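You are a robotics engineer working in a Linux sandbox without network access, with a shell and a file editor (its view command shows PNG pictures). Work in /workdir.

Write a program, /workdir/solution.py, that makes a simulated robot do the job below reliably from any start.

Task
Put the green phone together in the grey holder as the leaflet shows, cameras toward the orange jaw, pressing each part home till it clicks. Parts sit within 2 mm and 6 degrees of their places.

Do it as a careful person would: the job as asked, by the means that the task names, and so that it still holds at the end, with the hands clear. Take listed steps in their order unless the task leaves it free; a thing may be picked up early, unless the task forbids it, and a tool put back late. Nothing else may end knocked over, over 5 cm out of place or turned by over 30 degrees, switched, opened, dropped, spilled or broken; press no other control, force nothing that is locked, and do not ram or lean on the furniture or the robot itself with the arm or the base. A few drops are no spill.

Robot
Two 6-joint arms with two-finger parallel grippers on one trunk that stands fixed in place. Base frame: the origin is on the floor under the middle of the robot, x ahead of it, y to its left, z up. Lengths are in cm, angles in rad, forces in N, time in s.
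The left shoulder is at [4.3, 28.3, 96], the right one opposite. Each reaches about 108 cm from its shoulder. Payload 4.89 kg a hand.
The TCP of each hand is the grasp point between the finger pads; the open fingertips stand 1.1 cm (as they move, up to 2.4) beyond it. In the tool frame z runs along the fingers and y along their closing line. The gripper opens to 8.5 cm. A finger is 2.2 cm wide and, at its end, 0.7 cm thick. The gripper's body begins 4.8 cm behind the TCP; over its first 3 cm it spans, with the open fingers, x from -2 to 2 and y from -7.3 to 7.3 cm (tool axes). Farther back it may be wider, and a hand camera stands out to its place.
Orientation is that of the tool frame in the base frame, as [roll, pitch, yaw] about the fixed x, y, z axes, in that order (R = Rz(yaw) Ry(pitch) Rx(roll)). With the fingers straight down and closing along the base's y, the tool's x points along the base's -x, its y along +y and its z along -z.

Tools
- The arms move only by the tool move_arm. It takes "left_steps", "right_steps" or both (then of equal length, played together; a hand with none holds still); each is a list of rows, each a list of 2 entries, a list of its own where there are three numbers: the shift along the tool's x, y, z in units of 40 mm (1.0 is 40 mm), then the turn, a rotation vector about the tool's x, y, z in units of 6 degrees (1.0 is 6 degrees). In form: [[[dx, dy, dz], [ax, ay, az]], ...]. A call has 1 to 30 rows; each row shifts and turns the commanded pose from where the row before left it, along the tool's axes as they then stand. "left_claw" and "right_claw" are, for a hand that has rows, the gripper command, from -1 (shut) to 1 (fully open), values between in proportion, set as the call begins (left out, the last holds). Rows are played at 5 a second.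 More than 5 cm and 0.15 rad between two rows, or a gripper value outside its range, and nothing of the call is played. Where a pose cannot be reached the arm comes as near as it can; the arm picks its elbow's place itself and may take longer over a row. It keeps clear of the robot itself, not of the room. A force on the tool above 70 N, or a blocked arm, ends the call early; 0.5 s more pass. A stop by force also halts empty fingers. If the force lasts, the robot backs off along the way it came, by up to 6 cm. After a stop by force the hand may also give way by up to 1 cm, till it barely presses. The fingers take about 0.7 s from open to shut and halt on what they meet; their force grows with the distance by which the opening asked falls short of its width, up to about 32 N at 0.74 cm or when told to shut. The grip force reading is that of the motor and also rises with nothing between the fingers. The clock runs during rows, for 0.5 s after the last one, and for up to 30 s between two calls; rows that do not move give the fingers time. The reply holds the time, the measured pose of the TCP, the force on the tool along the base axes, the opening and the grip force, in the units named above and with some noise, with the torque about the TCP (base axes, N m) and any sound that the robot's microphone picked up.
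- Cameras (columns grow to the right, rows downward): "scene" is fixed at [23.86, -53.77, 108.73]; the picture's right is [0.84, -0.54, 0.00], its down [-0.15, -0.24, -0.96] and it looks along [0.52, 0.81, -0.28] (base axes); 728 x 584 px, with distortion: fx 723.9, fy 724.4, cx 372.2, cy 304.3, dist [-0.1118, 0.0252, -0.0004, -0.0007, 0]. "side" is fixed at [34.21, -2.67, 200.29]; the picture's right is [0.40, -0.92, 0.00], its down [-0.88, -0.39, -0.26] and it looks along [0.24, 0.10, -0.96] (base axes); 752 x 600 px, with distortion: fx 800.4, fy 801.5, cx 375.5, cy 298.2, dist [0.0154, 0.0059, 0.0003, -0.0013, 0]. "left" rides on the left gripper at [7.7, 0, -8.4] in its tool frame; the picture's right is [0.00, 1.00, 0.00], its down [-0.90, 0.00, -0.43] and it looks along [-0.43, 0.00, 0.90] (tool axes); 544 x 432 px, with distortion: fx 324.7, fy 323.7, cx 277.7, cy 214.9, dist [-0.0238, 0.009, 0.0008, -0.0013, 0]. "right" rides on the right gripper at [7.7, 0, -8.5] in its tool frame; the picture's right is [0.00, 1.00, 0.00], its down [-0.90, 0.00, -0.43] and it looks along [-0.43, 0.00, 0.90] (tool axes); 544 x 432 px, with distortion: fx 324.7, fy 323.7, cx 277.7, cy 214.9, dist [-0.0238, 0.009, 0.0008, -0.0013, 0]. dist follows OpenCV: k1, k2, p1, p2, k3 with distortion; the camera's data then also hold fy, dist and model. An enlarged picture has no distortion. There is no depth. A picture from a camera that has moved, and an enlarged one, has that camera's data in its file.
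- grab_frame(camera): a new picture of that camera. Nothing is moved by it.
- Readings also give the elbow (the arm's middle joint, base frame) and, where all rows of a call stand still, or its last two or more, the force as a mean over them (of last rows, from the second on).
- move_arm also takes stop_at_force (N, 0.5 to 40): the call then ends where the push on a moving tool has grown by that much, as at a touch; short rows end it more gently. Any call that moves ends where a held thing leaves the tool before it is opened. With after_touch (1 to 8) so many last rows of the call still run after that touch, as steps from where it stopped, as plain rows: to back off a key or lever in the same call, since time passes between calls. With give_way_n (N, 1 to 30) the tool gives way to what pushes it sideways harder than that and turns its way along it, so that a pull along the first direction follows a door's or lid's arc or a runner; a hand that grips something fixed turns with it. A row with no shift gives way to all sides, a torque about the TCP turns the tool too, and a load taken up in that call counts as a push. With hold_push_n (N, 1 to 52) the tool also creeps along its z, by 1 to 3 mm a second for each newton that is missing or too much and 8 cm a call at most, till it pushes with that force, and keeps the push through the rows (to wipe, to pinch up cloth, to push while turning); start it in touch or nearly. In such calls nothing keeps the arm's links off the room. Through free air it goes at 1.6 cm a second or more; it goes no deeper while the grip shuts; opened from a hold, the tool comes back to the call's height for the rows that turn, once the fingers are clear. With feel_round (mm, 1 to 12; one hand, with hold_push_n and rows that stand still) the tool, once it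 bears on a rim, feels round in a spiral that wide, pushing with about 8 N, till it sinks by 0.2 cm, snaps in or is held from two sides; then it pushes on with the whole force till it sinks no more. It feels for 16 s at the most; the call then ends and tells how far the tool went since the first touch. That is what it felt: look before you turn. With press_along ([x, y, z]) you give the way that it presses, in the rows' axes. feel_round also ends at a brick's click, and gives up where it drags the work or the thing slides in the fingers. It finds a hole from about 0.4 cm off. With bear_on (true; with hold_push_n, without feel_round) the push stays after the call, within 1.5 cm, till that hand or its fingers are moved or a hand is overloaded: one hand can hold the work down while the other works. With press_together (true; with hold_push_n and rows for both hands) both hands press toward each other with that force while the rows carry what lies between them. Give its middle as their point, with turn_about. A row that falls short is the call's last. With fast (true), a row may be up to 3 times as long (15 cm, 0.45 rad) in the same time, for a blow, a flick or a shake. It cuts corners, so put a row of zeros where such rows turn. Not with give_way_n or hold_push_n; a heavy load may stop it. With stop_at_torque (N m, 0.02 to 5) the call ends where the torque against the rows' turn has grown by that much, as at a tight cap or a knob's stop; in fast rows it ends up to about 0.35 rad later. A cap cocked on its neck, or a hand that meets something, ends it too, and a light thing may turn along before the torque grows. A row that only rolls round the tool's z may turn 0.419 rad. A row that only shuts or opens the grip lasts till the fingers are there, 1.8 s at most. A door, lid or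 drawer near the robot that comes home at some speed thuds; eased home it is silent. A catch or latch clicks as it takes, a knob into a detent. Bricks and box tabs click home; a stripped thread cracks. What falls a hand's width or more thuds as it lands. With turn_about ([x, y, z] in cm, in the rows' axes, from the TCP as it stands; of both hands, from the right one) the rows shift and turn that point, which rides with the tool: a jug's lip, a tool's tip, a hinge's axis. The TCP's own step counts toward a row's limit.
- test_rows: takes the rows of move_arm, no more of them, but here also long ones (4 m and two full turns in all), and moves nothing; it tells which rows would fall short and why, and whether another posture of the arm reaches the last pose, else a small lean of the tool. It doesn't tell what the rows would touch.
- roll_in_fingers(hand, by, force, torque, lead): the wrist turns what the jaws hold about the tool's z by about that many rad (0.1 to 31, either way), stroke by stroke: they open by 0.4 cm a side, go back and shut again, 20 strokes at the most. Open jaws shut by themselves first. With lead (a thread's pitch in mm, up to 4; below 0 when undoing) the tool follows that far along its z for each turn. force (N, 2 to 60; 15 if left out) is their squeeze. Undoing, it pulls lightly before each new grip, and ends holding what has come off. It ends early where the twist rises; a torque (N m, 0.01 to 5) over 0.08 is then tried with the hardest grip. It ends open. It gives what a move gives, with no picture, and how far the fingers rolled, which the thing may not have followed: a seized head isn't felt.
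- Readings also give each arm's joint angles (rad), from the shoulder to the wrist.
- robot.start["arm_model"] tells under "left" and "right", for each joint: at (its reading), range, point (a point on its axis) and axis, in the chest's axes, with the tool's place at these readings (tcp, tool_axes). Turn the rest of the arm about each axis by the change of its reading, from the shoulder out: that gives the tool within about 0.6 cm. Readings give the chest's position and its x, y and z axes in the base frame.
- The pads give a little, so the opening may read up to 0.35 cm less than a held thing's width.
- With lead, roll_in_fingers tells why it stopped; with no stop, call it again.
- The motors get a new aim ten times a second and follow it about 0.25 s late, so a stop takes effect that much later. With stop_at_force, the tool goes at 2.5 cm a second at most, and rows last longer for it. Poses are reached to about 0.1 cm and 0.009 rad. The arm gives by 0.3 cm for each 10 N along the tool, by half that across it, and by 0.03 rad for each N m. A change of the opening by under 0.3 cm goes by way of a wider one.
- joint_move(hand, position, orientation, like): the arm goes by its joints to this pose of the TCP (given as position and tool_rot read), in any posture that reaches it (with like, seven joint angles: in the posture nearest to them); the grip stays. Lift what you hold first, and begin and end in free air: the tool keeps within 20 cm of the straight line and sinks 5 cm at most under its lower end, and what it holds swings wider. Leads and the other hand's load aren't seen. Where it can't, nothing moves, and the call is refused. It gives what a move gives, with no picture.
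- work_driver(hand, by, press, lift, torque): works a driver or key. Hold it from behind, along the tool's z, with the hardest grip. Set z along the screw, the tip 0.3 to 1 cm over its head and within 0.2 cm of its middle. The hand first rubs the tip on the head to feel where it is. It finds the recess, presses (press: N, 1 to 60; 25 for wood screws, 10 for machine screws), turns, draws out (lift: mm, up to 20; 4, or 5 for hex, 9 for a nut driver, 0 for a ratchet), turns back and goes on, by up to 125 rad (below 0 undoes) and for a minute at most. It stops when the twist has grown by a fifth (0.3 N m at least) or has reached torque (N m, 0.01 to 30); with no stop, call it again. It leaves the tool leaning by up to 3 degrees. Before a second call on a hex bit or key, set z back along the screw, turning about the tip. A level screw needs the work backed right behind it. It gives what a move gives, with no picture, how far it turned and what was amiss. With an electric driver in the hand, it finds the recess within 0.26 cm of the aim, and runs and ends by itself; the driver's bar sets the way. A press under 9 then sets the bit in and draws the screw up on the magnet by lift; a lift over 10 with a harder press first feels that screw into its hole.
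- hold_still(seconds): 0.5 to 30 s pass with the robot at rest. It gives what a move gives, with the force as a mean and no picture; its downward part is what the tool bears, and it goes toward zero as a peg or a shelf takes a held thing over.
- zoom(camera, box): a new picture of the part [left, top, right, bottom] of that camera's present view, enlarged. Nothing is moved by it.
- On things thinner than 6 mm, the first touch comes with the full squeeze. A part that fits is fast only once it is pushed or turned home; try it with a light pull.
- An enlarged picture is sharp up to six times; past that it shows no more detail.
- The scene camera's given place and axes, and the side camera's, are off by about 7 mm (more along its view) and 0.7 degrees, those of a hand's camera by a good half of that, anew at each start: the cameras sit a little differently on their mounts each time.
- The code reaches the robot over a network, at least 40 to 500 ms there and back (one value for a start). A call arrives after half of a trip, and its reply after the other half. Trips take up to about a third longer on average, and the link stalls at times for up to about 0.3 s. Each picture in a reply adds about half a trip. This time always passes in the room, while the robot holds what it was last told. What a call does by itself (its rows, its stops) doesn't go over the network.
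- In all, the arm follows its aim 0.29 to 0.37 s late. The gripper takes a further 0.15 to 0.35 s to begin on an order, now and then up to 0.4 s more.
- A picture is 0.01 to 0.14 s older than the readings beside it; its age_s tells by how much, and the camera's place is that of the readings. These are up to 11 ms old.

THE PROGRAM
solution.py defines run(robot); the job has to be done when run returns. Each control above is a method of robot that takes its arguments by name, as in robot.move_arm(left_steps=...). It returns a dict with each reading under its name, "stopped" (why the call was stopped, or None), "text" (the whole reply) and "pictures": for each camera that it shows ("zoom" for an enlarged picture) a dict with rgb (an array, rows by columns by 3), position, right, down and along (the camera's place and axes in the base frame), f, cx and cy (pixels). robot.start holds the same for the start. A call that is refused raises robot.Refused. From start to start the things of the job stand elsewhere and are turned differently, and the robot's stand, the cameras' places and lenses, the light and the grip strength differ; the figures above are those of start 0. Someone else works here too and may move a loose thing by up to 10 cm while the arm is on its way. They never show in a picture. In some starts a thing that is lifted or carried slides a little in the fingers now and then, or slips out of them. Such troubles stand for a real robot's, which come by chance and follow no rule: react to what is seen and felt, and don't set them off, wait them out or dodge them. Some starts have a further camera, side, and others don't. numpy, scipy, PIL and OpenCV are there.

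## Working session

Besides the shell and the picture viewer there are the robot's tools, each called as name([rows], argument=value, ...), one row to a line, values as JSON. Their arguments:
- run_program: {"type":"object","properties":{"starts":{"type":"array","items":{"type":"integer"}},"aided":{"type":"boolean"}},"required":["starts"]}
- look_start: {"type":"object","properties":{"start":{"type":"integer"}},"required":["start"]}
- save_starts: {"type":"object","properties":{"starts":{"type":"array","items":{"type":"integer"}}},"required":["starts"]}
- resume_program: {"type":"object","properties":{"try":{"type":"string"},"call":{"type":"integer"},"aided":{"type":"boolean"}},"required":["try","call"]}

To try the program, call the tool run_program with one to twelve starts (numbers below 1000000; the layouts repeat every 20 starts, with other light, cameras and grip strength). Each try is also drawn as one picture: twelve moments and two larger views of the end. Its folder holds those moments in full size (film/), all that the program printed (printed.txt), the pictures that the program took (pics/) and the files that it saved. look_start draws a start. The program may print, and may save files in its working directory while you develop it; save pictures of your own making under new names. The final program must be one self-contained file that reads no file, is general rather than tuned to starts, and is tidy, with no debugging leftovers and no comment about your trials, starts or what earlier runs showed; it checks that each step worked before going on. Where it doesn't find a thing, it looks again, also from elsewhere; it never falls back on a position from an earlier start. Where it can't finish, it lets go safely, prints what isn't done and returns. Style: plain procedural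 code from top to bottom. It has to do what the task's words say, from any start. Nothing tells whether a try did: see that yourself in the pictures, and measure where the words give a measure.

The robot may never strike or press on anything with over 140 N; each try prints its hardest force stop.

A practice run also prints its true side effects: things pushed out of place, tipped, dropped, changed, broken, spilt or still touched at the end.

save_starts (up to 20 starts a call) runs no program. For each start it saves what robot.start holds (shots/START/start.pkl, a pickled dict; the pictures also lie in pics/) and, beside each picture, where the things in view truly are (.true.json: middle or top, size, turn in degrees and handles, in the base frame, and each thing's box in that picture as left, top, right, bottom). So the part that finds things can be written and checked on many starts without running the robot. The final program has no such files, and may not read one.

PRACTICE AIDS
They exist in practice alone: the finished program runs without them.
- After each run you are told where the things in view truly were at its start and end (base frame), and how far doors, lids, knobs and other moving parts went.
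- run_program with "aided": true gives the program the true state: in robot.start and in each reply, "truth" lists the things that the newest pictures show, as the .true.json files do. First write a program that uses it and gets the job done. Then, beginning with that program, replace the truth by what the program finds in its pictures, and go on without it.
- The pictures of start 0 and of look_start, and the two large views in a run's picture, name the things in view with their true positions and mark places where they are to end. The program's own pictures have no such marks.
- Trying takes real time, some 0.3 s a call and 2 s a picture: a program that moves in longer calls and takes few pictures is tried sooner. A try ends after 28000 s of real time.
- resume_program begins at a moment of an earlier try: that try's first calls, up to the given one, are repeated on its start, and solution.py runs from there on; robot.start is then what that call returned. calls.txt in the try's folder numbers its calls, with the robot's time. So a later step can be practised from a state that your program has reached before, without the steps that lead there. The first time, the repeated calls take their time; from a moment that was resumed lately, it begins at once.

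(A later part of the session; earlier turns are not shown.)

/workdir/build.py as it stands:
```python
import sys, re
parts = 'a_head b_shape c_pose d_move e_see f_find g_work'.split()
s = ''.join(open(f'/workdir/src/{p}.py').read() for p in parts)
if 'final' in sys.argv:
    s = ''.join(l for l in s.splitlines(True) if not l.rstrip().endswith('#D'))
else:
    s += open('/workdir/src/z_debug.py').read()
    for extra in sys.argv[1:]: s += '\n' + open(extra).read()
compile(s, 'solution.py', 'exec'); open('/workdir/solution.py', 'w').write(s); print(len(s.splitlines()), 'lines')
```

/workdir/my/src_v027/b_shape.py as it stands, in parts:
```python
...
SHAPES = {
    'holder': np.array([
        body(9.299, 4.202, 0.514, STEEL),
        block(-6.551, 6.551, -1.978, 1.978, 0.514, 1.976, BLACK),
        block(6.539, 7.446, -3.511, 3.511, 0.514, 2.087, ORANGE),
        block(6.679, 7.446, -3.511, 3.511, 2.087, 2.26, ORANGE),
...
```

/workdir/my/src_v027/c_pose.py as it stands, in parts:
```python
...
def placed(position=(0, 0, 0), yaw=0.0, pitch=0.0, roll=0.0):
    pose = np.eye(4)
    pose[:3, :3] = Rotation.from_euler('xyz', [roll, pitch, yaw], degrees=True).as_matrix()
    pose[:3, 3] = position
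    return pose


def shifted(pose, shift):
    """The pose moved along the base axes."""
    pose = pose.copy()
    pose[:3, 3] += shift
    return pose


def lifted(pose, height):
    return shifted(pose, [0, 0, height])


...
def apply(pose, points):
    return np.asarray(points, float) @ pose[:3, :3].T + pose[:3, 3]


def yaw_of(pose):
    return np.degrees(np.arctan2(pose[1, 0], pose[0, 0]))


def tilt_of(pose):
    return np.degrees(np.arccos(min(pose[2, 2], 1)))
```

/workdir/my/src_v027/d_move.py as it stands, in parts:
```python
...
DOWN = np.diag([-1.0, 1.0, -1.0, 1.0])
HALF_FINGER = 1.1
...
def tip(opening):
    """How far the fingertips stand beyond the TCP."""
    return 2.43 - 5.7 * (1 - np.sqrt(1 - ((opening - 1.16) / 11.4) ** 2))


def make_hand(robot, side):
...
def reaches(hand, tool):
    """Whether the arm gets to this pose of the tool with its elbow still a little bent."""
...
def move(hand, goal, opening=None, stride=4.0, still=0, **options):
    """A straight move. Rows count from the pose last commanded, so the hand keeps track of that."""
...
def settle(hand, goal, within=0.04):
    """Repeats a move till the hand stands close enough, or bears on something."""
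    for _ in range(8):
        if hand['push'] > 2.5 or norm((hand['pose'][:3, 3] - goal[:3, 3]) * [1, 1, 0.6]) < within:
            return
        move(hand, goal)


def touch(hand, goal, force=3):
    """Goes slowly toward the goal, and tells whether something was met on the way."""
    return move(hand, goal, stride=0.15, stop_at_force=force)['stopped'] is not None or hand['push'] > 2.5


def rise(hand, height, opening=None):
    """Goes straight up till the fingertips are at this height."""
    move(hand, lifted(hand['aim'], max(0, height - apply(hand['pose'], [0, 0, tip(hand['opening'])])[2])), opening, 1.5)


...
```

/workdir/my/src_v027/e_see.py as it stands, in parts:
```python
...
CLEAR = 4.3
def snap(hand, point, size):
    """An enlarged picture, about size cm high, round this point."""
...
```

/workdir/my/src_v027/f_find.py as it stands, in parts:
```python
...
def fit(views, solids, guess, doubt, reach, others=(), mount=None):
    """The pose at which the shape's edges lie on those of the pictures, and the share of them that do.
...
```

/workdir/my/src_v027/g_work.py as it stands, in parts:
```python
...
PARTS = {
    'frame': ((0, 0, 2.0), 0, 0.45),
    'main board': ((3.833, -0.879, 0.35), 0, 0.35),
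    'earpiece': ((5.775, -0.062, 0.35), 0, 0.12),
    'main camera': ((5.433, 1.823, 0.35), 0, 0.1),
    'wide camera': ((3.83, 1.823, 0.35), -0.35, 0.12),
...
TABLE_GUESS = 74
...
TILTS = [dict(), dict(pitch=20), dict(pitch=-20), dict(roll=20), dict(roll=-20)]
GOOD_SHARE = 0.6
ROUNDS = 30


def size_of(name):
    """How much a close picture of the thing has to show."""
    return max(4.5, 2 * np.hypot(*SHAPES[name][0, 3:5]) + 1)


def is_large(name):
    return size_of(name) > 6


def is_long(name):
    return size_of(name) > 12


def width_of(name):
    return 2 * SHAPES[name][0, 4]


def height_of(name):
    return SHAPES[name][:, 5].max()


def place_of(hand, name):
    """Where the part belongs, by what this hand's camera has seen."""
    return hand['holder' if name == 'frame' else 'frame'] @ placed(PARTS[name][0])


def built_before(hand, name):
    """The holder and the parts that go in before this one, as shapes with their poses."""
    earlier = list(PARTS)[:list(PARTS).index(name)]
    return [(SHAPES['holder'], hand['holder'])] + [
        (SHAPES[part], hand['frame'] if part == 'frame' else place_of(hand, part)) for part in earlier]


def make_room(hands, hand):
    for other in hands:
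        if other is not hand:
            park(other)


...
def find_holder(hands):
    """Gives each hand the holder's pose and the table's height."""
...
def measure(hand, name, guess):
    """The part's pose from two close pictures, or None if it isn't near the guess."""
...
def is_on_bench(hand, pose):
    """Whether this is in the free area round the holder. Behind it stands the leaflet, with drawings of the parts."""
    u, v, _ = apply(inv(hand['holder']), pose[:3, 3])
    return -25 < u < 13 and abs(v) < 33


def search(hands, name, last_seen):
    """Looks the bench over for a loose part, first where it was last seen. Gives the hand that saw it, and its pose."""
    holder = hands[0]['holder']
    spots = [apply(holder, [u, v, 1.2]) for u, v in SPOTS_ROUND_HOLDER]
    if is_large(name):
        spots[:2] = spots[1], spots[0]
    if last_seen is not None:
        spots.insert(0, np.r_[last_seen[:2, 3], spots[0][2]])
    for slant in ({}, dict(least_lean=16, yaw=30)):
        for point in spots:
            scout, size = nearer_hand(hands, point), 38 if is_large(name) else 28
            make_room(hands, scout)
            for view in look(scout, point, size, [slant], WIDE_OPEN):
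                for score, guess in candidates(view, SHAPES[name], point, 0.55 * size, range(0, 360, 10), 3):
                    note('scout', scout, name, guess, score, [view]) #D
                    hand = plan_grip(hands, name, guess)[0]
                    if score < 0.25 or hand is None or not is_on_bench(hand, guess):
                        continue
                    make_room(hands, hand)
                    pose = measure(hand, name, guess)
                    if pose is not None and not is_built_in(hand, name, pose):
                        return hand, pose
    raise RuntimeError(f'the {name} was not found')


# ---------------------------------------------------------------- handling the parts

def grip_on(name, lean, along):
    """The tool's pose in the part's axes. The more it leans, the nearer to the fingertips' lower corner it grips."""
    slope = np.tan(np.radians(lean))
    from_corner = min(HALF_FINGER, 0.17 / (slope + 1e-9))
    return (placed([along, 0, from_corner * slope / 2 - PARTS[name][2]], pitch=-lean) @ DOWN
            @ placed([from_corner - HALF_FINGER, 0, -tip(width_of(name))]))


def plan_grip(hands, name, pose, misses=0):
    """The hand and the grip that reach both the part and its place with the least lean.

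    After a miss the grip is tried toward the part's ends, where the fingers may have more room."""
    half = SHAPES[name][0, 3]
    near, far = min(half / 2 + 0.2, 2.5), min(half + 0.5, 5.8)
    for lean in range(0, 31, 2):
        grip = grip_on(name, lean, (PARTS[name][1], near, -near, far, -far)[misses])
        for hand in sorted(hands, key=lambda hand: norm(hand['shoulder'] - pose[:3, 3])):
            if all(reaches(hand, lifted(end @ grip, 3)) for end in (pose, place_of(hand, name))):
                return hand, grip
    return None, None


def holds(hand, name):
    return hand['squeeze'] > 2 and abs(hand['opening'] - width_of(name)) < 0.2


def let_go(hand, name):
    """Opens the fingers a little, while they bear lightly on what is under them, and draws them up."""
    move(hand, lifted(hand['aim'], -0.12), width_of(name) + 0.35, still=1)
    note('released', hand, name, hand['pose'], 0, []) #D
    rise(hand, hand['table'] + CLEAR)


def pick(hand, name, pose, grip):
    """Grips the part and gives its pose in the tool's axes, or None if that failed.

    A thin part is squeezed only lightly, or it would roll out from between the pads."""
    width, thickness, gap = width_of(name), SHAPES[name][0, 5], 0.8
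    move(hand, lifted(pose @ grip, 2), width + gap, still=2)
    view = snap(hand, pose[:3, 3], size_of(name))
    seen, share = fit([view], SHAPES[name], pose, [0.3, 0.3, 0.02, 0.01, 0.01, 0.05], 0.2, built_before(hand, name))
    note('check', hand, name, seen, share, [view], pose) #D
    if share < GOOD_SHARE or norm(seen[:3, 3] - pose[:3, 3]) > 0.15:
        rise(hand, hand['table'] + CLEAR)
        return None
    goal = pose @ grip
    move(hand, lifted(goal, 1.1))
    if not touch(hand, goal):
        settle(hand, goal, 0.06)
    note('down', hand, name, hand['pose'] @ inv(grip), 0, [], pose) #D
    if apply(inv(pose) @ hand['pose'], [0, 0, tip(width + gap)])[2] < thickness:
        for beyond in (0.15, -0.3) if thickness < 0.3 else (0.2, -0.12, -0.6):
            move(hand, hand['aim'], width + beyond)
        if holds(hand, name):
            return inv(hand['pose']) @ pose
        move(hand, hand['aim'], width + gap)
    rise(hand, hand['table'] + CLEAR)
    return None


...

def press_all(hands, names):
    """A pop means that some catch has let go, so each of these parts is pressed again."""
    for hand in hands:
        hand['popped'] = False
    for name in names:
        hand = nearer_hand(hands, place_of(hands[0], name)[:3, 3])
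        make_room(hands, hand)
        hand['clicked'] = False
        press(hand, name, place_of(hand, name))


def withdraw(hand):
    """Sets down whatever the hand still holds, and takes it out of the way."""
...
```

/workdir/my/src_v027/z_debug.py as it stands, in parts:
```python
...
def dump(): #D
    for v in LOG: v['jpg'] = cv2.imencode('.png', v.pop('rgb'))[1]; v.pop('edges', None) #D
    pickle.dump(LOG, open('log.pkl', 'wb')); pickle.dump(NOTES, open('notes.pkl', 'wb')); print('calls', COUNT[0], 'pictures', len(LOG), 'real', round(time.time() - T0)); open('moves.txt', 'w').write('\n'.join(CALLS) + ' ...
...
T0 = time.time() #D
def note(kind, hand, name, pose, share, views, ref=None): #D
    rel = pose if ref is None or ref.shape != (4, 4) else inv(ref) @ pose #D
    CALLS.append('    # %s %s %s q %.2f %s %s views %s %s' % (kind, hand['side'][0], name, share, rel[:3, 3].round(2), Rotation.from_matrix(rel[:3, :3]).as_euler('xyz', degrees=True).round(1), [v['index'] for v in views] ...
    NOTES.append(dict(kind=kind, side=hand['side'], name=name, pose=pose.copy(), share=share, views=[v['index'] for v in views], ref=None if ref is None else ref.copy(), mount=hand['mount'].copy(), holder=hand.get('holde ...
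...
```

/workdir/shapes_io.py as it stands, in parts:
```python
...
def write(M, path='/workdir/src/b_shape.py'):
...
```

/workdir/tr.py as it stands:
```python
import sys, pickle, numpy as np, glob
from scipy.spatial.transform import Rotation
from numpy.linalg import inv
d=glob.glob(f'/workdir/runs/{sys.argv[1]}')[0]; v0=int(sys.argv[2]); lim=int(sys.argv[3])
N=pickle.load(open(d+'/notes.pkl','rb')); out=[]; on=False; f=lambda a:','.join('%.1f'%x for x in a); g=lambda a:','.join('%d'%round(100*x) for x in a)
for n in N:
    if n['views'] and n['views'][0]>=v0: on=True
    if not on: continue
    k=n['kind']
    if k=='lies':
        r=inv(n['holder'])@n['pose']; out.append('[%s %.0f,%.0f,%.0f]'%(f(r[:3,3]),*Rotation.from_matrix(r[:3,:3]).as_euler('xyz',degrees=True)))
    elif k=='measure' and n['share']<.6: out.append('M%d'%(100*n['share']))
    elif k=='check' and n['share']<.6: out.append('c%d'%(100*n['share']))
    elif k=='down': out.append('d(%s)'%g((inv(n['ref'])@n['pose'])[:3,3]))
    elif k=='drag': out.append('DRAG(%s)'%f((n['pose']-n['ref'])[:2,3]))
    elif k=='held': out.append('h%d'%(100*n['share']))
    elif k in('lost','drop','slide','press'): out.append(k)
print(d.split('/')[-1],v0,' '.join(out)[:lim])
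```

```bash
cd /workdir; python3 tr.py 027_start1 769 900; echo; python3 tr.py 027_start43 257 900; echo; python3 tr.py 027_start45 247 900; echo;  python3 tr.py 027_start43 589 900; echo; python3 tr.py 027_start43 80 900; echo; python3 tr.py 027_start45 1074 700; echo; python3 tr.py 027_start1 372 900; echo; python3 tr.py 027_start43 900 900
```

```text
027_start1 769 [-9.9,-11.7,0.0 2,-4,1] [-10.1,-11.4,0.4 0,-0,1] d(-3,-5,21) [-10.0,-11.4,0.4 -0,-0,1] d(-2,0,19) [-10.0,-11.9,0.4 0,-0,-1] d(4,-6,99) [-10.0,-11.8,0.4 0,-0,-1] d(6,0,20) [-10.0,-12.0,0.4 -0,-0,-1] DRAG(1.8,0.0) [-9.5,-12.1,0.4 0,0,-0] d(4,-11,22) [-9.5,-12.4,0.4 -0,-0,-0] d(6,-3,26) [-9.5,-12.4,0.4 0,-0,-0] d(-3,-6,28) [-9.5,-12.5,0.4 0,-0,0] d(7,-6,102) [-9.5,-12.4,0.4 0,-0,0] d(9,5,28) [-9.4,-12.4,0.4 0,-0,-0] DRAG(1.8,0.0) [-9.0,-12.4,0.4 0,0,-0] d(9,-4,21) [-9.0,-12.5,0.4 0,-0,-0] d(6,3,102) [-9.0,-12.5,0.4 0,-0,-0] d(-1,0,26) [-8.9,-12.5,0.4 0,-0,0] d(-6,4,106) [-8.9,-12.5,0.4 -0,-0,-0] d(-1,-10,23) [-8.9,-12.7,0.4 0,-0,0] DRAG(1.8,0.0) [-8.5,-12.7,0.4 0,-0,-0] d(3,15,27) [-8.6,-12.2,0.4 -0,-0,-11] d(-13,3,23) [-8.6,-12.2,0.4 -0,-0,-11] d(-1,-5,22) lost [-8.6,-12.3,0.4 0,-0,-11] d(-3,5,23) [-8.6,-12.5,0.4 0,-0,-12] d(9,-1,24) [-8.6,-12.6,0.4 0,-0,-11] d(4,22,26) [-8.5,-12.2,0.4 0,-

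027_start43 257 M18 [8.3,-6.4,-0.1 -0,-0,-4] d(-1,-1,50) [8.3,-6.4,-0.1 -0,-0,-4] d(-4,-1,55) [8.3,-6.5,-0.1 -0,-0,-5] d(6,-10,51) [8.3,-6.6,-0.1 -0,-0,-6] d(5,-3,51) [8.3,-6.6,-0.1 -0,-1,-6] d(-5,-3,52) [8.3,-6.7,-0.1 -0,-0,-6] DRAG(-2.1,-0.0) [6.1,-6.7,-0.1 -0,-0,-6] d(1,2,49) [6.1,-6.7,-0.1 -0,-1,-6] d(1,1,57) [6.1,-6.7,-0.1 -0,-1,-6] d(-13,4,55) [6.1,-6.7,-0.1 -0,-0,-6] d(2,-3,51) [6.1,-6.6,-0.1 -0,-0,-6] d(4,1,53) [6.1,-6.6,-0.1 -0,-0,-6] DRAG(-2.1,-0.0) [3.9,-6.6,-0.1 -0,-0,-6] d(-5,3,49) [3.9,-6.6,-0.1 -0,-1,-6] d(1,7,51) [3.9,-6.5,-0.1 -0,-1,-6] d(4,3,55) [3.9,-6.4,-0.1 -0,-0,-6] d(7,0,51) [3.9,-6.5,-0.1 -0,-0,-6] d(-2,-5,53) [4.0,-6.5,-0.1 -0,-1,-6] DRAG(2.1,0.0) [6.1,-6.5,-0.1 -0,-0,-6] d(-3,0,51) [6.1,-6.6,-0.1 -0,-1,-7] d(2,7,54) [6.1,-6.5,-0.1 -0,-0,-7] d(2,1,48) [6.1,-6.5,-0.1 -0,-0,-7] d(3,-8,51) [6.0,-6.8,-0.1 -0,-0,-7] d(0,0,54) [6.0,-6.8,-0.1 -0,-0,-6] DRAG(-2.1,-0.0) [4.3,-6.7,-0.1 -0

027_start45 247 M17 [4.1,-7.3,-0.1 1,0,-2] d(-18,5,54) [4.1,-7.3,-0.0 0,0,-2] d(12,8,53) [4.1,-7.3,-0.0 1,0,-2] d(8,7,52) [4.1,-7.3,-0.0 0,0,-2] d(14,-16,51) [4.1,-7.3,-0.0 0,0,-2] d(9,-16,48) [4.1,-7.3,-0.1 0,0,-2] DRAG(1.6,0.0) [5.7,-7.3,-0.0 0,0,-2] d(-2,3,51) [5.7,-7.3,-0.0 1,0,-2] d(0,-8,51) [5.7,-7.3,-0.1 -0,0,-2] d(-18,-11,50) [5.7,-7.3,-0.0 0,-0,-2] d(4,8,51) [5.7,-7.3,-0.0 0,0,-2] d(-6,-10,44) [5.8,-7.7,-0.0 0,-0,-2] DRAG(1.6,0.0) [7.4,-7.8,-0.0 -0,0,-2] d(9,1,46) [7.4,-7.7,-0.0 -0,0,-2] d(8,-11,49) [7.4,-7.7,-0.0 -0,0,-2] d(3,8,52) [7.4,-7.7,-0.1 -0,-0,-2] d(-10,15,54) [7.4,-7.7,-0.1 -0,0,-2] d(20,1,54) [7.4,-7.7,-0.1 -0,0,-2] DRAG(-1.6,-0.0) [5.9,-7.7,-0.0 -0,-0,-2] d(0,12,47) [5.9,-7.7,-0.1 -0,0,-2] d(0,-5,55) [5.9,-7.7,-0.0 -1,-0,-2] d(6,-3,49) [5.9,-7.7,-0.0 0,-0,-2] d(2,-1,54) [5.9,-7.7,-0.1 -0,-0,-2] d(4,-5,51) [5.9,-7.7,-0.0 -0,-0,-2] DRAG(1.6,0.0) [7.5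,-7.7,-0.1 -0,0,-2] d(3,7,51) [7.5

027_start43 589 [0.2,-7.7,0.4 0,0,-7] d(-8,-5,106) [0.2,-7.7,0.4 0,-0,-7] d(2,2,106) [0.3,-7.7,0.3 -0,-2,-6] d(10,-3,112) [0.2,-7.7,0.4 0,-1,-7] d(1,1,106) [0.3,-7.7,0.4 0,-0,-7] d(0,7,108) [0.2,-7.7,0.4 0,0,-7] DRAG(1.8,0.0) M12 [0.3,-7.7,0.3 -1,-10,-5] c44 [0.2,-7.7,0.4 0,-2,-5] d(3,3,108) [0.2,-7.7,0.4 0,-0,-5] d(3,-5,104) [0.2,-7.7,0.4 0,-0,-5] d(9,2,106) [0.2,-7.7,0.4 0,-0,-5] d(-4,5,105) [0.2,-7.7,0.3 -0,-2,-4] DRAG(1.8,0.0) M15 [0.1,-7.6,0.4 0,1,-7] d(0,3,103) [0.1,-7.6,0.4 0,-0,-7] d(-4,-5,103) [0.1,-7.6,0.4 0,-1,-7] d(0,1,107) [0.2,-7.6,0.4 -0,-3,-6] d(12,9,106) [0.1,-7.6,0.4 0,-1,-7] d(4,5,109) [0.1,-7.6,0.4 0,-1,-7] DRAG(1.8,0.0) M9 [0.1,-7.7,0.4 1,0,2] d(1,4,106) [0.1,-7.7,0.4 1,-0,2] d(6,1,106) [0.1,-7.7,0.4 0,-0,2] d(1,5,110) [0.1,-7.7,0.4 0,-0,2] d(2,13,107) [0.1,-7.7,0.3 -0,-2,3] d(13,-2,118) [0.1,-7.7,0.3 -0,-2,3] DRAG(1.8,0.0) M10 M25 M42 M23 M25 M20 M25 M26 M12 M41 M24 M18 M20 M28 M38

027_start43 80 M11 M14 [6.3,-13.2,0.4 -0,0,-136] d(4,-8,132) [6.3,-13.3,0.4 -0,0,-136] d(3,-6,134) [6.3,-13.2,0.4 -0,0,-136] d(0,-1,138) [6.3,-13.2,0.4 -0,0,-136] d(-3,-1,34) [6.4,-12.9,0.4 -0,0,-136] d(-17,-4,199) [6.4,-12.9,0.4 -0,0,-136] DRAG(-1.6,-0.0) [6.3,-12.9,0.4 -0,1,-136] d(-1,-5,81) [6.5,-13.3,0.4 -0,1,-127] d(-8,1,58) [6.5,-13.3,0.4 -0,1,-127] d(0,-1,81) [6.5,-13.3,0.4 -0,1,-127] d(7,-5,57) [6.5,-13.3,0.4 -0,1,-127] d(-3,3,80) [6.5,-13.3,0.4 -0,1,-127] DRAG(-1.6,-0.0) [6.5,-13.3,0.4 -0,0,-127] d(2,-1,57) [6.5,-13.3,0.4 -0,1,-127] d(1,-3,58) [6.5,-13.3,0.4 -0,1,-127] d(-1,-3,80) [6.5,-13.3,0.4 -0,1,-127] d(-1,-5,60) [6.5,-13.3,0.4 -0,1,-127] d(-3,-2,79) [6.5,-13.3,0.4 -0,1,-127] DRAG(-1.6,-0.0) [6.4,-13.3,0.4 -0,0,-130] d(2,3,55) [6.4,-13.3,0.4 -0,1,-130] d(-9,-3,58) [6.4,-13.3,0.4 -0,1,-129] d(1,-5,76) [6.4,-13.3,0.4 -0,1,-129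] d(2,-4,58) [6.4,-13.3,0.4 -0,1,-129] d(0,6,70) [6.4,-13.3,0.4 -

027_start45 1074 M59 [-7.7,-10.6,0.4 0,0,-3] d(-3,2,27) [-7.7,-10.6,0.4 0,-0,-3] d(-8,-6,27) lost [-7.7,-10.6,0.3 1,-0,-3] d(-5,-6,31) [-7.7,-10.6,0.4 0,-0,-3] d(-10,-12,29) [-7.7,-10.3,0.4 -0,-0,-2] d(6,8,23) [-7.6,-10.0,0.3 0,-0,-2] d(12,2,25) [-7.6,-9.9,0.3 -0,-0,-1] d(0,-1,30) [-7.5,-10.0,0.4 0,-0,-1] DRAG(1.8,0.0) [-7.4,-10.0,0.4 0,-0,-0] d(-24,12,29) [-7.4,-10.0,0.4 0,-0,-0] d(14,-8,30) [-7.4,-10.0,0.4 0,-0,0] d(-5,-5,28) [-7.4,-10.1,0.4 -0,-0,-0] d(-7,4,28) [-7.4,-10.1,0.4 0,-0,0] d(9,10,28) [-7.4,-10.0,0.4 0,-0,1] DRAG(1.8,0.0) [-7.4,-10.0,0.4 0,0,0] d(1,-5,29) [-7.3,-10.1,0.4 0,-0,0] d(3,-7,28) [-7.3,-10.2,0.4 -0,-0,0] d(1,-3,28) h100 h100 h100 M0 M0 M0 M0 M57 M57 M33 M14 M57 M50 M57 M57 M39 M0 M18 

027_start1 372 M38 M38 [4.0,15.8,0.8 -12,-0,-1] d(5,-18,108) [3.9,15.8,0.8 -12,-0,-1] DRAG(0.0,2.0) M39 [4.0,15.8,0.8 -12,-0,-1] d(10,-28,111) [3.9,15.8,0.8 -12,-0,-1] DRAG(0.0,2.0) M39 [4.0,15.8,0.8 -12,-0,-1] d(-2,-28,109) [4.0,15.8,0.8 -12,-0,-1] DRAG(0.0,2.0) M43 [4.0,15.8,0.8 -12,-0,-1] d(-1,-27,109) [4.0,15.8,0.9 -12,-0,-1] DRAG(0.0,2.0) M44 [4.0,15.8,0.8 -12,-0,-1] d(-2,-31,105) [4.0,15.8,0.8 -12,-0,-1] DRAG(0.0,2.0) M58 [4.0,15.9,0.9 -12,-0,-1] d(-3,-28,107) [4.0,15.9,0.8 -11,-0,-1] DRAG(0.0,2.0) M40 [4.0,15.9,0.8 -12,-0,-1] d(7,-25,110) [4.0,15.9,0.8 -12,-0,-1] DRAG(0.0,2.0) M59 [4.0,15.9,0.8 -11,-0,-1] d(8,-18,109) [4.0,15.9,0.8 -11,-0,-1] DRAG(0.0,2.0) M42 [4.0,15.9,0.8 -12,-0,-1] d(-2,-28,108) [4.0,15.9,0.8 -11,-0,-1] DRAG(0.0,2.0) M59 [4.0,15.9,0.8 -11,-0,-1] d(9,-24,108) [4.0,15.9,0.8 -11,-0,-1] DRAG(0.0,2.0) M41 [4.0,15.9,0.8 -11,-0,-1] d(-3,-25,106) [4.0,15.9,0.8 -11,-0,-1] DRAG(0.0,2.0

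027_start43 900 M58 [2.5,7.8,0.8 19,0,2] d(3,27,60) [2.5,7.8,0.8 19,0,2] DRAG(0.1,-2.0) M58 [2.6,7.8,0.8 19,0,2] d(0,28,60) [2.5,7.8,0.7 19,0,2] DRAG(0.1,-2.0) M58 [2.5,7.8,0.8 19,0,2] d(2,29,63) [2.6,7.8,0.8 19,0,2] DRAG(0.1,-2.0) M52 [2.5,7.7,0.8 19,0,2] d(3,23,63) [2.6,7.7,0.8 19,0,2] DRAG(0.1,-2.0) M50 [2.6,7.6,0.7 19,-0,3] d(6,28,61) [2.6,7.6,0.7 19,-0,3] DRAG(0.1,-2.0) M59 [2.6,7.6,0.7 19,-0,3] d(3,22,66) [2.6,7.6,0.7 19,-0,3] DRAG(0.1,-2.0) M57 [2.6,7.6,0.7 19,-0,3] d(0,18,65) [2.6,7.6,0.7 19,-0,3] DRAG(0.1,-2.0) [2.6,7.2,0.5 20,-1,3] d(7,59,102) [2.6,7.5,0.7 18,-0,3] DRAG(0.1,-2.0) M57 [2.7,7.5,0.7 18,-0,3] d(2,29,77) [2.6,7.5,0.7 18,-0,3] DRAG(0.1,-2.0) M57 [2.7,7.4,0.7 18,-0,3] d(0,27,94) [2.7,7.4,0.7 18,-0,3] DRAG(0.1,-2.0) M58 [2.7,7.3,0.7 17,-0,3] d(0,34,95) [2.7,7.3,0.7 17,-0,3] DRAG(0.1,-2.0) M58 [2.7,7.2,0.6 17,-0,3] d(6,39,94) [2.8,7.2,0.7 17,-0,3] DRAG(0.1,-2.0) M56 [2.8,7.2,0.6 17,-0,
```

```bash
cd /workdir; grep -n "port cover" runs/027_start1/moves.txt | head -8 | cut -c1-150; awk '/# down . port cover/{c++} c>=2 && c<=3' runs/027_start1/moves.txt | head -40 | cut -c1-190
```

```text
2715:    # scout r port cover q 0.88 [ 57.71 -17.86  75.24] [0. 0. 0.] views [765] 
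2718:    # measure r port cover q 0.88 [-0.04 -0.   -0.01] [ 0.4  0.1 -1.9] views [766, 767] 
2719:    # lies r port cover q 0.00 [ -6.67 -18.98  -1.46] [ 0.4  0.1 -1.8] views [] 
2721:    # check r port cover q 1.00 [ 0.01  0.04 -0.  ] [-0.2 -0.3  0. ] views [768] 
2726:    # down r port cover q 0.00 [-0.03 -0.01  0.01] [-0.5  0.  -0. ] views [] 
2732:    # drop r port cover q 0.33 [ 59.99 -11.41  78.24] [ 0.2  0.2 -1. ] views [] 
2733:    # lost r port cover q 0.00 [2.1  6.55 2.97] [-0.2  0.1  0.9] views [] 
2737:    # measure r port cover q 0.61 [ 0.16 -0.41 -4.2 ] [ 2.  -4.5  2.2] views [769, 770] 
    # down r port cover q 0.00 [-0.03 -0.05  0.21] [-0.3  0.3  0. ] views [] 
2602 r t 3923.9 n 1 at [ 60.46 -11.53  76.71] miss [ 0.01 -0.03  0.05] rot [-6.  5.  0.] F [-0.03, -0.62, 1.58] w 3.13 0.7 q4 1.78 
2603 r t 3926.6 n 1 at [ 60.47 -11.4   76.93] miss [0.01 0.12 0.24] rot [-2.  2. -2.] F [-0.38, -0.29, 5.45] w 2.72 3.2 q4 1.78 
2604 r t 3929.2 n 1 at [ 60.47 -11.38  76.86] miss [0.   0.06 0.  ] rot [-1.  2. -2.] F [0.11, 0.18, 1.02] w 3.76 0.1 q4 1.79 
2605 r t 3931.4 n 3 at [ 60.42 -11.5   80.49] miss [-0.05 -0.1  -0.11] rot [-1.  2. -2.] F [-0.2, -0.2, -0.6] w 3.76 0.1 q4 1.77 
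2606 r t 3934.1 n 3 at [61.77 -8.56 81.23] miss [ 0.04 -0.1  -0.14] rot [-1.  2.  2.] F [-0.04, 0.04, -0.1] w 3.96 0.1 q4 1.68 
2608 r t 3941.2 n 4 at [ 61.79 -14.4   81.23] miss [ 0.06  0.06 -0.14] rot [-1. -0.  2.] F [-0.24, -0.57, 0.05] w 3.96 0.0 q4 1.77 
    # measure r port cover q 1.00 [ 0.03 -0.01  0.  ] [-0.3  0.  -0.1] views [775, 776] 
    # lies r port cover q 0.00 [ -4.32 -12.57  -2.25] [-0.1 -0.1  0.8] views [] 
2610 r t 3945.6 n 4 at [ 59.51 -11.44  78.49] miss [-0.05  0.03  0.04] rot [-7.  5. -0.] F [-0.26, 0.5, -0.22] w 3.83 0.0 q4 1.80 
    # check r port cover q 1.00 [-0.03 -0.02  0.01] [ 0.1 -0.3  0.1] views [777] 
2612 r t 3948.7 n 1 at [ 59.45 -11.44  77.64] miss [-0.11  0.03  0.09] rot [-7.  5. -0.] F [0.4, 0.1, 0.2] w 3.83 0.1 q4 1.81 
2613 r t 3951.9 n 8 at [ 59.55 -11.45  76.64] miss [-0.01  0.02  0.19] rot [-7.  5. -0.] F [0.3, 0.3, 1.4] w 3.83 0.0 q4 1.81 stopped in row 8 (
    # down r port cover q 0.00 [-0.02  0.    0.19] [-0.4  0.3 -0. ] views [] 
2614 r t 3954.2 n 1 at [ 59.57 -11.48  76.74] miss [ 0.02 -0.03  0.1 ] rot [-9.  5. -0.] F [-0.29, -0.38, 1.21] w 3.12 0.3 q4 1.81 
2615 r t 3957.1 n 1 at [ 59.58 -11.47  76.94] miss [0.02 0.   0.23] rot [-2.  1. -0.] F [-0.87, 0.97, 5.54] w 2.64 0.0 q4 1.81 stopped in row 1 (right hand): the held thing left the tool; th
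2616 r t 3958.9 n 1 at [ 59.61 -11.44  76.84] miss [ 0.03  0.03 -0.1 ] rot [-2.  1. -0.] F [-0.27, 0.52, 0.89] w 3.75 0.0 q4 1.81 
2617 r t 3961.0 n 3 at [ 59.62 -11.45  80.68] miss [ 0.02 -0.    0.05] rot [-2.  0. -0.] F [0.1, 0.1, -1.0] w 3.75 0.0 q4 1.79 
2618 r t 3963.8 n 3 at [61.61 -8.52 81.29] miss [-0.15 -0.06 -0.08] rot [-4.  2. -2.] F [-0.03, 0.37, 0.15] w 3.95 0.0 q4 1.69 
2620 r t 3967.4 n 4 at [ 61.89 -14.29  81.63] miss [0.13 0.17 0.26] rot [-4.  0. -2.] F [-0.15, -0.88, 0.15] w 3.95 0.2 q4 1.77 
    # measure r port cover q 1.00 [ 0.07 -0.46  0.  ] [ 0.3 -0.1 -1.4] views [778, 779] 
    # lies r port cover q 0.00 [ -4.24 -13.03  -2.25] [ 0.2 -0.1 -0.6] views [] 
2622 r t 3972.1 n 3 at [ 61.32 -11.91  78.53] miss [0.17 0.03 0.08] rot [-4. -3.  1.] F [0.04, 0.07, 0.01] w 3.76 0.0 q4 1.77 
    # check r port cover q 1.00 [-0.02  0.02  0.  ] [-0.  -0.1 -0. ] views [780] 
2624 r t 3975.1 n 1 at [ 61.17 -12.    77.47] miss [ 0.02 -0.06 -0.08] rot [-4. -1.  1.] F [-0.6, 0.0, 0.4] w 3.76 0.1 q4 1.78 
2625 r t 3976.9 n 7 at [ 61.18 -11.99  77.45] miss [ 0.03 -0.05  1.  ] rot [-4. -3.  1.] F [-0.4, 0.3, -0.1] w 3.76 0.2 q4 1.78 stopped in row 3 (
```

```bash
cd /workdir; python3 - <<'E'
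import re
p='src/g_work.py'; s=open(p).read()
a=s.index('# ---------------------------------------------------------------- handling the parts'); b=s.index('def press_all')
new='''# ---------------------------------------------------------------- handling the parts

def grip_on(name, lean, along, turn):
    """The part's width between the fingers, and the tool's pose in the part's axes.

    The more the tool leans, the nearer to the fingertips' lower corner it grips."""
    width, slope = 2 * SHAPES[name][0, 3 if turn % 180 else 4], np.tan(np.radians(lean))
    from_corner = min(HALF_FINGER, 0.17 / (slope + 1e-9))
    return width, (placed(yaw=turn) @ placed([along, 0, from_corner * slope / 2 - PARTS[name][2]], pitch=-lean)
                   @ DOWN @ placed([from_corner - HALF_FINGER, 0, -tip(width)]))


def plan_grip(hands, name, pose, along, turns, goal):
    """The hand, width and grip that reach both the part and its goal with the least lean, or None."""
    for lean in range(0, 31, 2):
        for hand in sorted(hands, key=lambda hand: norm(hand['shoulder'] - pose[:3, 3])):
            for turn in turns:
                width, grip = grip_on(name, lean, along, turn)
                ends = [lifted(end @ grip, 3) for end in (pose, place_of(hand, name) if goal is None else goal)]
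                if all(reaches(hand, end) and abs(yaw_of(end @ DOWN)) < WRIST_TURN for end in ends):
                    return hand, width, grip
    return None


def stopover(pose):
    """A part that lies the wrong way round is beyond the wrist's turn, and is first laid down crosswise."""
    return placed(pose[:3, 3], 100 * np.sign(yaw_of(pose))) if abs(yaw_of(pose)) > WRIST_TURN - 20 else None


def plan_grips(hands, name, pose):
    """The usual grip first, then those toward the part's ends and across it, where the fingers may have more room."""
    goal, plans = stopover(pose), []
    for axis, turns in enumerate([(0,) if goal is None else (180,), (90, -90)][:1 if is_large(name) else 2]):
        half = SHAPES[name][0, 3 + axis]
        near, far = min(half / 2 + 0.2, 2.5), min(half + 0.5, 5.8)
        for along in (PARTS[name][1] if turns == (0,) else 0, near, -near, far, -far):
            plans.append(plan_grip(hands, name, pose, along, turns, goal))
    return [plan for plan in plans if plan is not None]


def holds(hand):
    return hand['squeeze'] > 2 and abs(hand['opening'] - hand['width']) < 0.2


def let_go(hand):
    """Opens the fingers a little, while they bear lightly on what is under them, and draws them up."""
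    move(hand, lifted(hand['aim'], -0.12), hand['width'] + 0.35, still=1)
    note('released', hand, '', hand['pose'], 0, []) #D
    rise(hand, hand['table'] + CLEAR)


def over(hand, goal, opening, height):
    """The goal lifted by this height, or as far as the fingertips need to pass over the phone."""
    corners = [[x, y, tip(opening)] for x in (-HALF_FINGER, HALF_FINGER) for y in (-opening / 2 - 0.7, opening / 2 + 0.7)]
    return lifted(goal, max(height, hand['table'] + PHONE_TOP - apply(goal, corners)[:, 2].min()))


def pick(hand, name, pose, width, grip):
    """Grips the part and gives its pose in the tool's axes, or None if that failed.

    A thin part is squeezed only lightly, or it would roll out from between the pads."""
    goal, thickness, opening = pose @ grip, SHAPES[name][0, 5], width + 0.8
    hand['width'] = width
    move(hand, over(hand, goal, opening, 2), opening, still=2)
    view = snap(hand, pose[:3, 3], size_of(name))
    seen, share = fit([view], SHAPES[name], pose, [0.3, 0.3, 0.02, 0.01, 0.01, 0.05], 0.2, built_before(hand, name))
    note('check', hand, name, seen, share, [view], pose) #D
    if share < GOOD_SHARE or norm(seen[:3, 3] - pose[:3, 3]) > 0.15:
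        rise(hand, hand['table'] + CLEAR)
        return None
    if not touch(hand, lifted(goal, 1.1)) and not touch(hand, goal):
        settle(hand, goal, 0.06)
    note('down', hand, name, hand['pose'] @ inv(grip), 0, [], pose) #D
    if apply(inv(pose) @ hand['pose'], [0, 0, tip(opening)])[2] < thickness:
        for beyond in (0.15, -0.3) if thickness < 0.3 else (0.2, -0.12, -0.6):
            move(hand, hand['aim'], width + beyond)
        if holds(hand):
            return inv(hand['pose']) @ pose
        move(hand, hand['aim'], opening)
    rise(hand, hand['table'] + CLEAR)
    return None


def see_held(hand, name, held):
    """The part's pose in the tool's axes now, or None: it may have slid along the pads or swung between them."""
    guess, others = hand['pose'] @ held, built_before(hand, name)
    axes = [1, 0, 2, 4, 3, 5] if abs(held[1, 0]) > 0.7 else [0, 1, 2, 3, 4, 5]
    firm, loose = np.array([[0.1, 0.1, 0.015, 0.05, 0.01, 0.005], [0.5, 0.1, 0.3, 0.05, 0.2, 0.005]])[:, axes]
    view = snap(hand, guess[:3, 3], size_of(name))
    pose, share = fit([view], SHAPES[name], guess, firm, 0.15, others)
    note('held', hand, name, pose, share, [view], guess) #D
    slid, slid_share = fit([view], SHAPES[name], guess, loose, 0.4, others)
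    note('slid', hand, name, slid, slid_share, [view], guess) #D
    if slid_share > share + 0.1:
        pose, share = slid, slid_share
    if share < 0.4:
        return None
    change = inv(guess) @ pose
    swing = np.degrees(np.arctan2(-change[2, 0], change[0, 0])) if is_large(name) else 0
    return held @ placed(change[:3, 3], pitch=swing)


def set_down(hand, name, held):
    """Carries the held part to its place and leaves it there. Tells whether it got that far."""
    place = place_of(hand, name)
    above = lifted(place, PARTS[name][2])
    rise(hand, place[2, 3] + 1.3)
    for attempt in range(8):
        if not holds(hand):
            return False
        move(hand, lifted(above @ inv(held), 1.3 if attempt == 0 else 0.8), stride=2.5, still=1)
        held = see_held(hand, name, held) if holds(hand) else None
        if held is None:
            return False
        settle(hand, lifted(above @ inv(held), 0.65))
        touch(hand, lifted(place @ inv(held), -0.3))
        off = (inv(place) @ hand['pose'] @ held)[:3, 3]
        note('touch', hand, name, hand['pose'] @ held, attempt, [], place) #D
        if hand['clicked'] or (abs(off[:2]).max() < 0.06 + 0.02 * attempt and off[2] < PARTS[name][2] + 0.55):
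            break
    let_go(hand)
    return True


def lay_down(hand, pose, held):
    """Lays the held part on whatever is under this pose, and tells where it should be now."""
    last_held = hand['pose'] @ held
    rise(hand, hand['table'] + CLEAR)
    if not holds(hand):
        return last_held
    above = pose @ inv(held)
    above[2, 3] = hand['pose'][2, 3]
    move(hand, above)
    touch(hand, lifted(pose @ inv(held), -1.2))
    last_held = hand['pose'] @ held
    let_go(hand)
    return last_held


def carry(hand, name, pose, held):
    """Takes the held part toward its place, or else back to where it lay. Tells where it should be now."""
    if stopover(pose) is not None:
        return lay_down(hand, stopover(pose), held)
    if set_down(hand, name, held):
        return place_of(hand, name)
    note('lost', hand, name, hand['pose'] @ held, holds(hand), [], pose) #D
    return lay_down(hand, pose, held)


def lay_finger(hand, pose, point):
    """Lays an edge of the shut fingertips lightly on this point of a part."""
    for lean in range(12, 40, 2):
        goal = (placed(apply(pose, point), yaw_of(hand['holder']), -lean) @ DOWN
                @ placed([-HALF_FINGER, 0, -tip(0)]))
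        if reaches(hand, lifted(goal, 1.5)):
            break
    move(hand, over(hand, goal, 0, 1.5), 0, still=3)
    settle(hand, over(hand, goal, 0, 0.5 + 0.02 * tilt_of(pose)), 0.1)
    touch(hand, lifted(goal, -1.2))


def slide(hand, shift):
    """Takes along what lies under the fingertips."""
    move(hand, shifted(hand['aim'], shift), stride=0.06, still=3,
         hold_push_n=3, press_along=(-hand['aim'][2, :3]).tolist())


def press(hand, name, pose):
    """Slides the part the last bit to its place and, once it is there, presses harder by steps till it clicks."""
    off = (place_of(hand, name) - pose)[:3, 3] * [1, 1, 0]
    lay_finger(hand, pose, [0, 0, height_of(name)])
    note('press', hand, name, pose, 3, [], place_of(hand, name)) #D
    if not hand['clicked'] and norm(off) > 0.07:
        slide(hand, off + 0.1 * off / norm(off))
        note('slide', hand, name, pose, 3, [], place_of(hand, name)) #D
    for force in (6, 10, 14):
        if hand['clicked'] or norm(off) > 0.15:
            break
        touch(hand, lifted(hand['aim'], -1), force)
        note('press', hand, name, pose, force, [], place_of(hand, name)) #D
    rise(hand, hand['table'] + CLEAR)


def dislodge(hand, name, pose):
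    """Drags the part to where the fingers may have more room, and tells where it should be now.

    A large part that leans on something is drawn up onto it. If it sticks, the other ways are tried."""
    point, way = [0, 0, height_of(name)], hand['holder'][:3, 0] * (4 if is_large(name) else -3)
    if is_large(name) and abs(pose[2, 1]) > LEVEL:
        point[1], way = np.sign(pose[2, 1]) * width_of(name) / 3, pose[:3, 2] * [-3, -3, 0] / norm(pose[:2, 2])
    elif pose[2, 3] > hand['table'] + 1.9:
        way = (place_of(hand, name) - pose)[:3, 3] * [1, 1, 0]
        way *= min(1, 2 / norm(way))
    for turn in (0, 180, 90, -90):
        shift = apply(placed(yaw=turn), way)
        u, v, _ = apply(inv(hand['holder']), pose[:3, 3] + shift)
        if not -12 < u < 13 - SHAPES[name][0, 3] or abs(v) > 24:
            continue
        lay_finger(hand, pose, point)
        slide(hand, shift)
        note('drag', hand, name, shifted(pose, shift), 0, [], pose) #D
        rise(hand, hand['table'] + CLEAR)
        seen = measure(hand, name, pose)
        if seen is None or norm(seen[:3, 3] - pose[:3, 3]) > 0.3 * norm(shift):
            return shifted(pose, shift) if seen is None else seen
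        pose = seen
    return pose


def lies_at(pose, place, shift, height, tilt):
    off = inv(place) @ pose
    return norm(off[:2, 3]) < shift and abs(yaw_of(off)) < 6 and off[2, 3] < height and tilt_of(off) < tilt


def put_in(hands, name):
    """Looks where the part is and does what that calls for, till it is seen to be home."""
    for hand in hands:
        hand['clicked'] = False
    guess, presses, misses, drags = None, 0, 0, 0
    for _ in range(ROUNDS):
        pose = None if guess is None else measure(hand, name, guess)
        if pose is None:
            hand, pose = search(hands, name, guess)
        place = place_of(hand, name)
        note('lies', hand, name, pose, 0, [], place) #D
        if hand['clicked']:
            if lies_at(pose, place, 0.2, 0.2, 12):
                return pose
            hand['clicked'] = False
        if presses < 3 and lies_at(pose, place, 0.7, 0.7, 40):
            press(hand, name, pose)
            guess, presses = place, presses + 1
            continue
        plans = [plan for plan in plan_grips(hands, name, pose) if abs((pose @ plan[2])[2, 1]) < LEVEL * (1 + drags)]
        if misses >= len(plans):
            guess, misses, drags = dislodge(hand, name, pose), 0, drags + 1
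            continue
        hand, width, grip = plans[misses]
        make_room(hands, hand)
        held = pick(hand, name, pose, width, grip)
        if held is None:
            guess, misses = pose, misses + 1
        else:
            guess, presses, misses = carry(hand, name, pose, held), 0, 0
    raise RuntimeError(f'the {name} did not go home')


'''
s=s[:a]+new+s[b:]
s=s.replace("""                    hand = plan_grip(hands, name, guess)[0]
                    if score < 0.25 or hand is None or not is_on_bench(hand, guess):
                        continue
                    make_room""","""                    if score < 0.25 or not is_on_bench(scout, guess):
                        continue
                    plans = plan_grips(hands, name, guess)
                    hand = plans[0][0] if plans else scout
                    make_room""")
s=s.replace("""GOOD_SHARE = 0.6
ROUNDS = 30
""","""GOOD_SHARE = 0.6
PHONE_TOP = 3.3
LEVEL = 0.14
WRIST_TURN = 140
ROUNDS = 40
""")
s=s.replace('''def is_long(name):
    return size_of(name) > 12


''','')
open(p,'w').write(s)
E
grep -n "is_long\|leans" src/*.py; python3 build.py; cat exp17.py | head -40; grep -n "yaw_of(hand\['holder'\])\|holder" src/g_work.py | head -3
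```

```text
src/g_work.py:181:    The more the tool leans, the nearer to the fingertips' lower corner it grips."""
src/g_work.py:362:    A large part that leans on something is drawn up onto it. If it sticks, the other ways are tried."""
1095 lines
RES = []; real_let_go = let_go; real_place_of = place_of; OFF = {}
def place_of(hand, name):
    return real_place_of(hand, name) @ OFF.get(name, np.eye(4))
def finger_on(hand, pose, point):
    for lean in range(12, 40, 2):
        goal = placed(point, yaw_of(pose), -lean) @ DOWN @ placed([-HALF_FINGER, 0, -tip(0)])
        if reaches(hand, lifted(goal, 1.5)):
            break
    move(hand, lifted(goal, 1.5), 0, still=3)
    settle(hand, lifted(goal, 0.5), 0.1)
    touch(hand, lifted(goal, -1.2))
    return goal
def drag(hand, name, pose, shift, force):
    goal = finger_on(hand, pose, apply(pose, [0, 0, SHAPES[name][:, 5].max()]))
    a = hand['pose'].copy()
    if not hand['clicked']:
        move(hand, shifted(hand['aim'], shift), stride=0.06, still=3, hold_push_n=force, press_along=(-hand['aim'][2, :3]).tolist())
    b = hand['pose'].copy()
    rise(hand, hand['table'] + CLEAR)
    return (b - a)[:3, 3]
def rel(pose, place):
    o = inv(place) @ pose
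    return [int(round(100 * x)) for x in o[:3, 3]] + [int(round(x)) for x in Rotation.from_matrix(o[:3, :3]).as_euler('xyz', degrees=True)]
def run(robot):
    RNG = np.random.default_rng(int(abs(robot.start['right_wrist_force'][0]) * 1000 + abs(robot.start['left_wrist_force'][1]) * 77 + robot.start['left_position'][0] * 100))
    hands = [make_hand(robot, side) for side in ('left', 'right')]
    for hand in hands: hand['table'] = TABLE_GUESS
    done = []
    try:
        find_holder(hands)
        for name in PARTS:
            for hand in hands: hand['clicked'] = False
            hand, pose = search(hands, name, None)
            hand, grip = plan_grip(hands, name, pose); make_room(hands, hand)
            held = pick(hand, name, pose, grip); r = dict(name=name, steps=[]); RES.append(r); guess = None
            if held is not None:
                a = RNG.uniform(0, 6.283); d = RNG.uniform(0.15, 0.35)
                OFF[name] = placed([d * np.cos(a), d * np.sin(a), 0], RNG.uniform(-3, 3))
                guess = carry(hand, name, pose, held); OFF.clear()
                place = place_of(hand, name)
5:# The parts in the leaflet's order. For each: its place (the frame's on the holder, the others' on the frame),
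53:    return hand['holder' if name == 'frame' else 'frame'] @ placed(PARTS[name][0])
57:    """The holder and the parts that go in before this one, as shapes with their poses."""
```

```bash
cd /workdir; python3 - <<'E'
p='src/g_work.py'; s=open(p).read()
s=s.replace("    if not touch(hand, lifted(goal, 1.1)) and not touch(hand, goal):\n","    if not touch(hand, goal):\n")
open(p,'w').write(s)
E
cat > exp18.py <<'E'
def try_pick(hand, name, pose, width, grip, sink, steps):
    goal, opening = pose @ grip, width + 0.8
    hand['width'] = width
    move(hand, over(hand, goal, opening, 2), opening, still=1)
    touch(hand, goal)
    if sink: move(hand, lifted(hand['aim'], -sink))
    f0 = hand['push']; z0 = hand['pose'][2, 3]
    for beyond in steps: move(hand, hand['aim'], width + beyond)
    a = (round(hand['opening'] - width, 2), hand['squeeze'], round(f0), round(hand['push']), round(hand['pose'][2, 3] - z0, 2))
    held = inv(hand['pose']) @ pose
    rise(hand, hand['table'] + CLEAR)
    r = hand['robot'].grab_frame(camera=hand['side'])
    t = [t for t in r['truth'] if name in t['name']]
    ok = bool(t) and t[0]['centre'][2] > hand['table'] + 3
    print('  ', name, 'sink', sink, steps, 'OK' if ok else '--', a, 'after', round(hand['opening'] - width, 2), hand['squeeze'], t[0]['tilt'] if t else None)
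    return held if ok else None
def run(robot):
    hands = [make_hand(robot, side) for side in ('left', 'right')]
    for hand in hands: hand['table'] = TABLE_GUESS
    try:
        find_holder(hands)
        for hand in hands: hand['frame'] = place_of(hand, 'frame')
        for k, name in enumerate(('port cover', 'board cover')):
            hand, pose = search(hands, name, None)
            hand, width, grip = plan_grips(hands, name, pose)[0]
            held = pick(hand, name, pose, width, grip)
            spot = hand['holder'] @ placed([-12 - 3.5 * k, -1.5, 0])
            guess = lay_down(hand, spot, held)
            for rep in range(2):
                for sink in (0, 0.25, 0.5):
                    for steps in ((0.15, -0.3), (0.22, -0.12)):
                        if time.time() - T0 > 900: break
                        pose = measure(hand, name, guess)
                        if pose is None: hand, pose = search(hands, name, guess)
                        hand, width, grip = plan_grips(hands, name, pose)[0]
                        held = try_pick(hand, name, pose, width, grip, sink, steps)
                        if held is None: guess = pose
                        else:
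                            move(hand, hand['aim'] ); touch(hand, lifted(spot @ inv(held), -0.5)); let_go(hand); guess = spot
        p = hand['holder'] @ placed([0, -5.6, 0])
        lay_finger(hand, p, [0, 0, 0])
        for opt in (dict(stop_at_force=10),):
            try:
                r = move(hand, shifted(hand['aim'], [0, 1.5, 0]), stride=0.06, still=3, hold_push_n=3, press_along=(-hand['aim'][2, :3]).tolist(), **opt)
                print(opt, r['stopped'], r[hand['side'] + '_wrist_force'], hand['pose'][:3, 3] - p[:3, 3])
            except robot.Refused as e: print('refused', e)
    except Exception: traceback.print_exc()
    for hand in hands: withdraw(hand)
    dump()
E
python3 build.py exp18.py
```

```text
1145 lines
```

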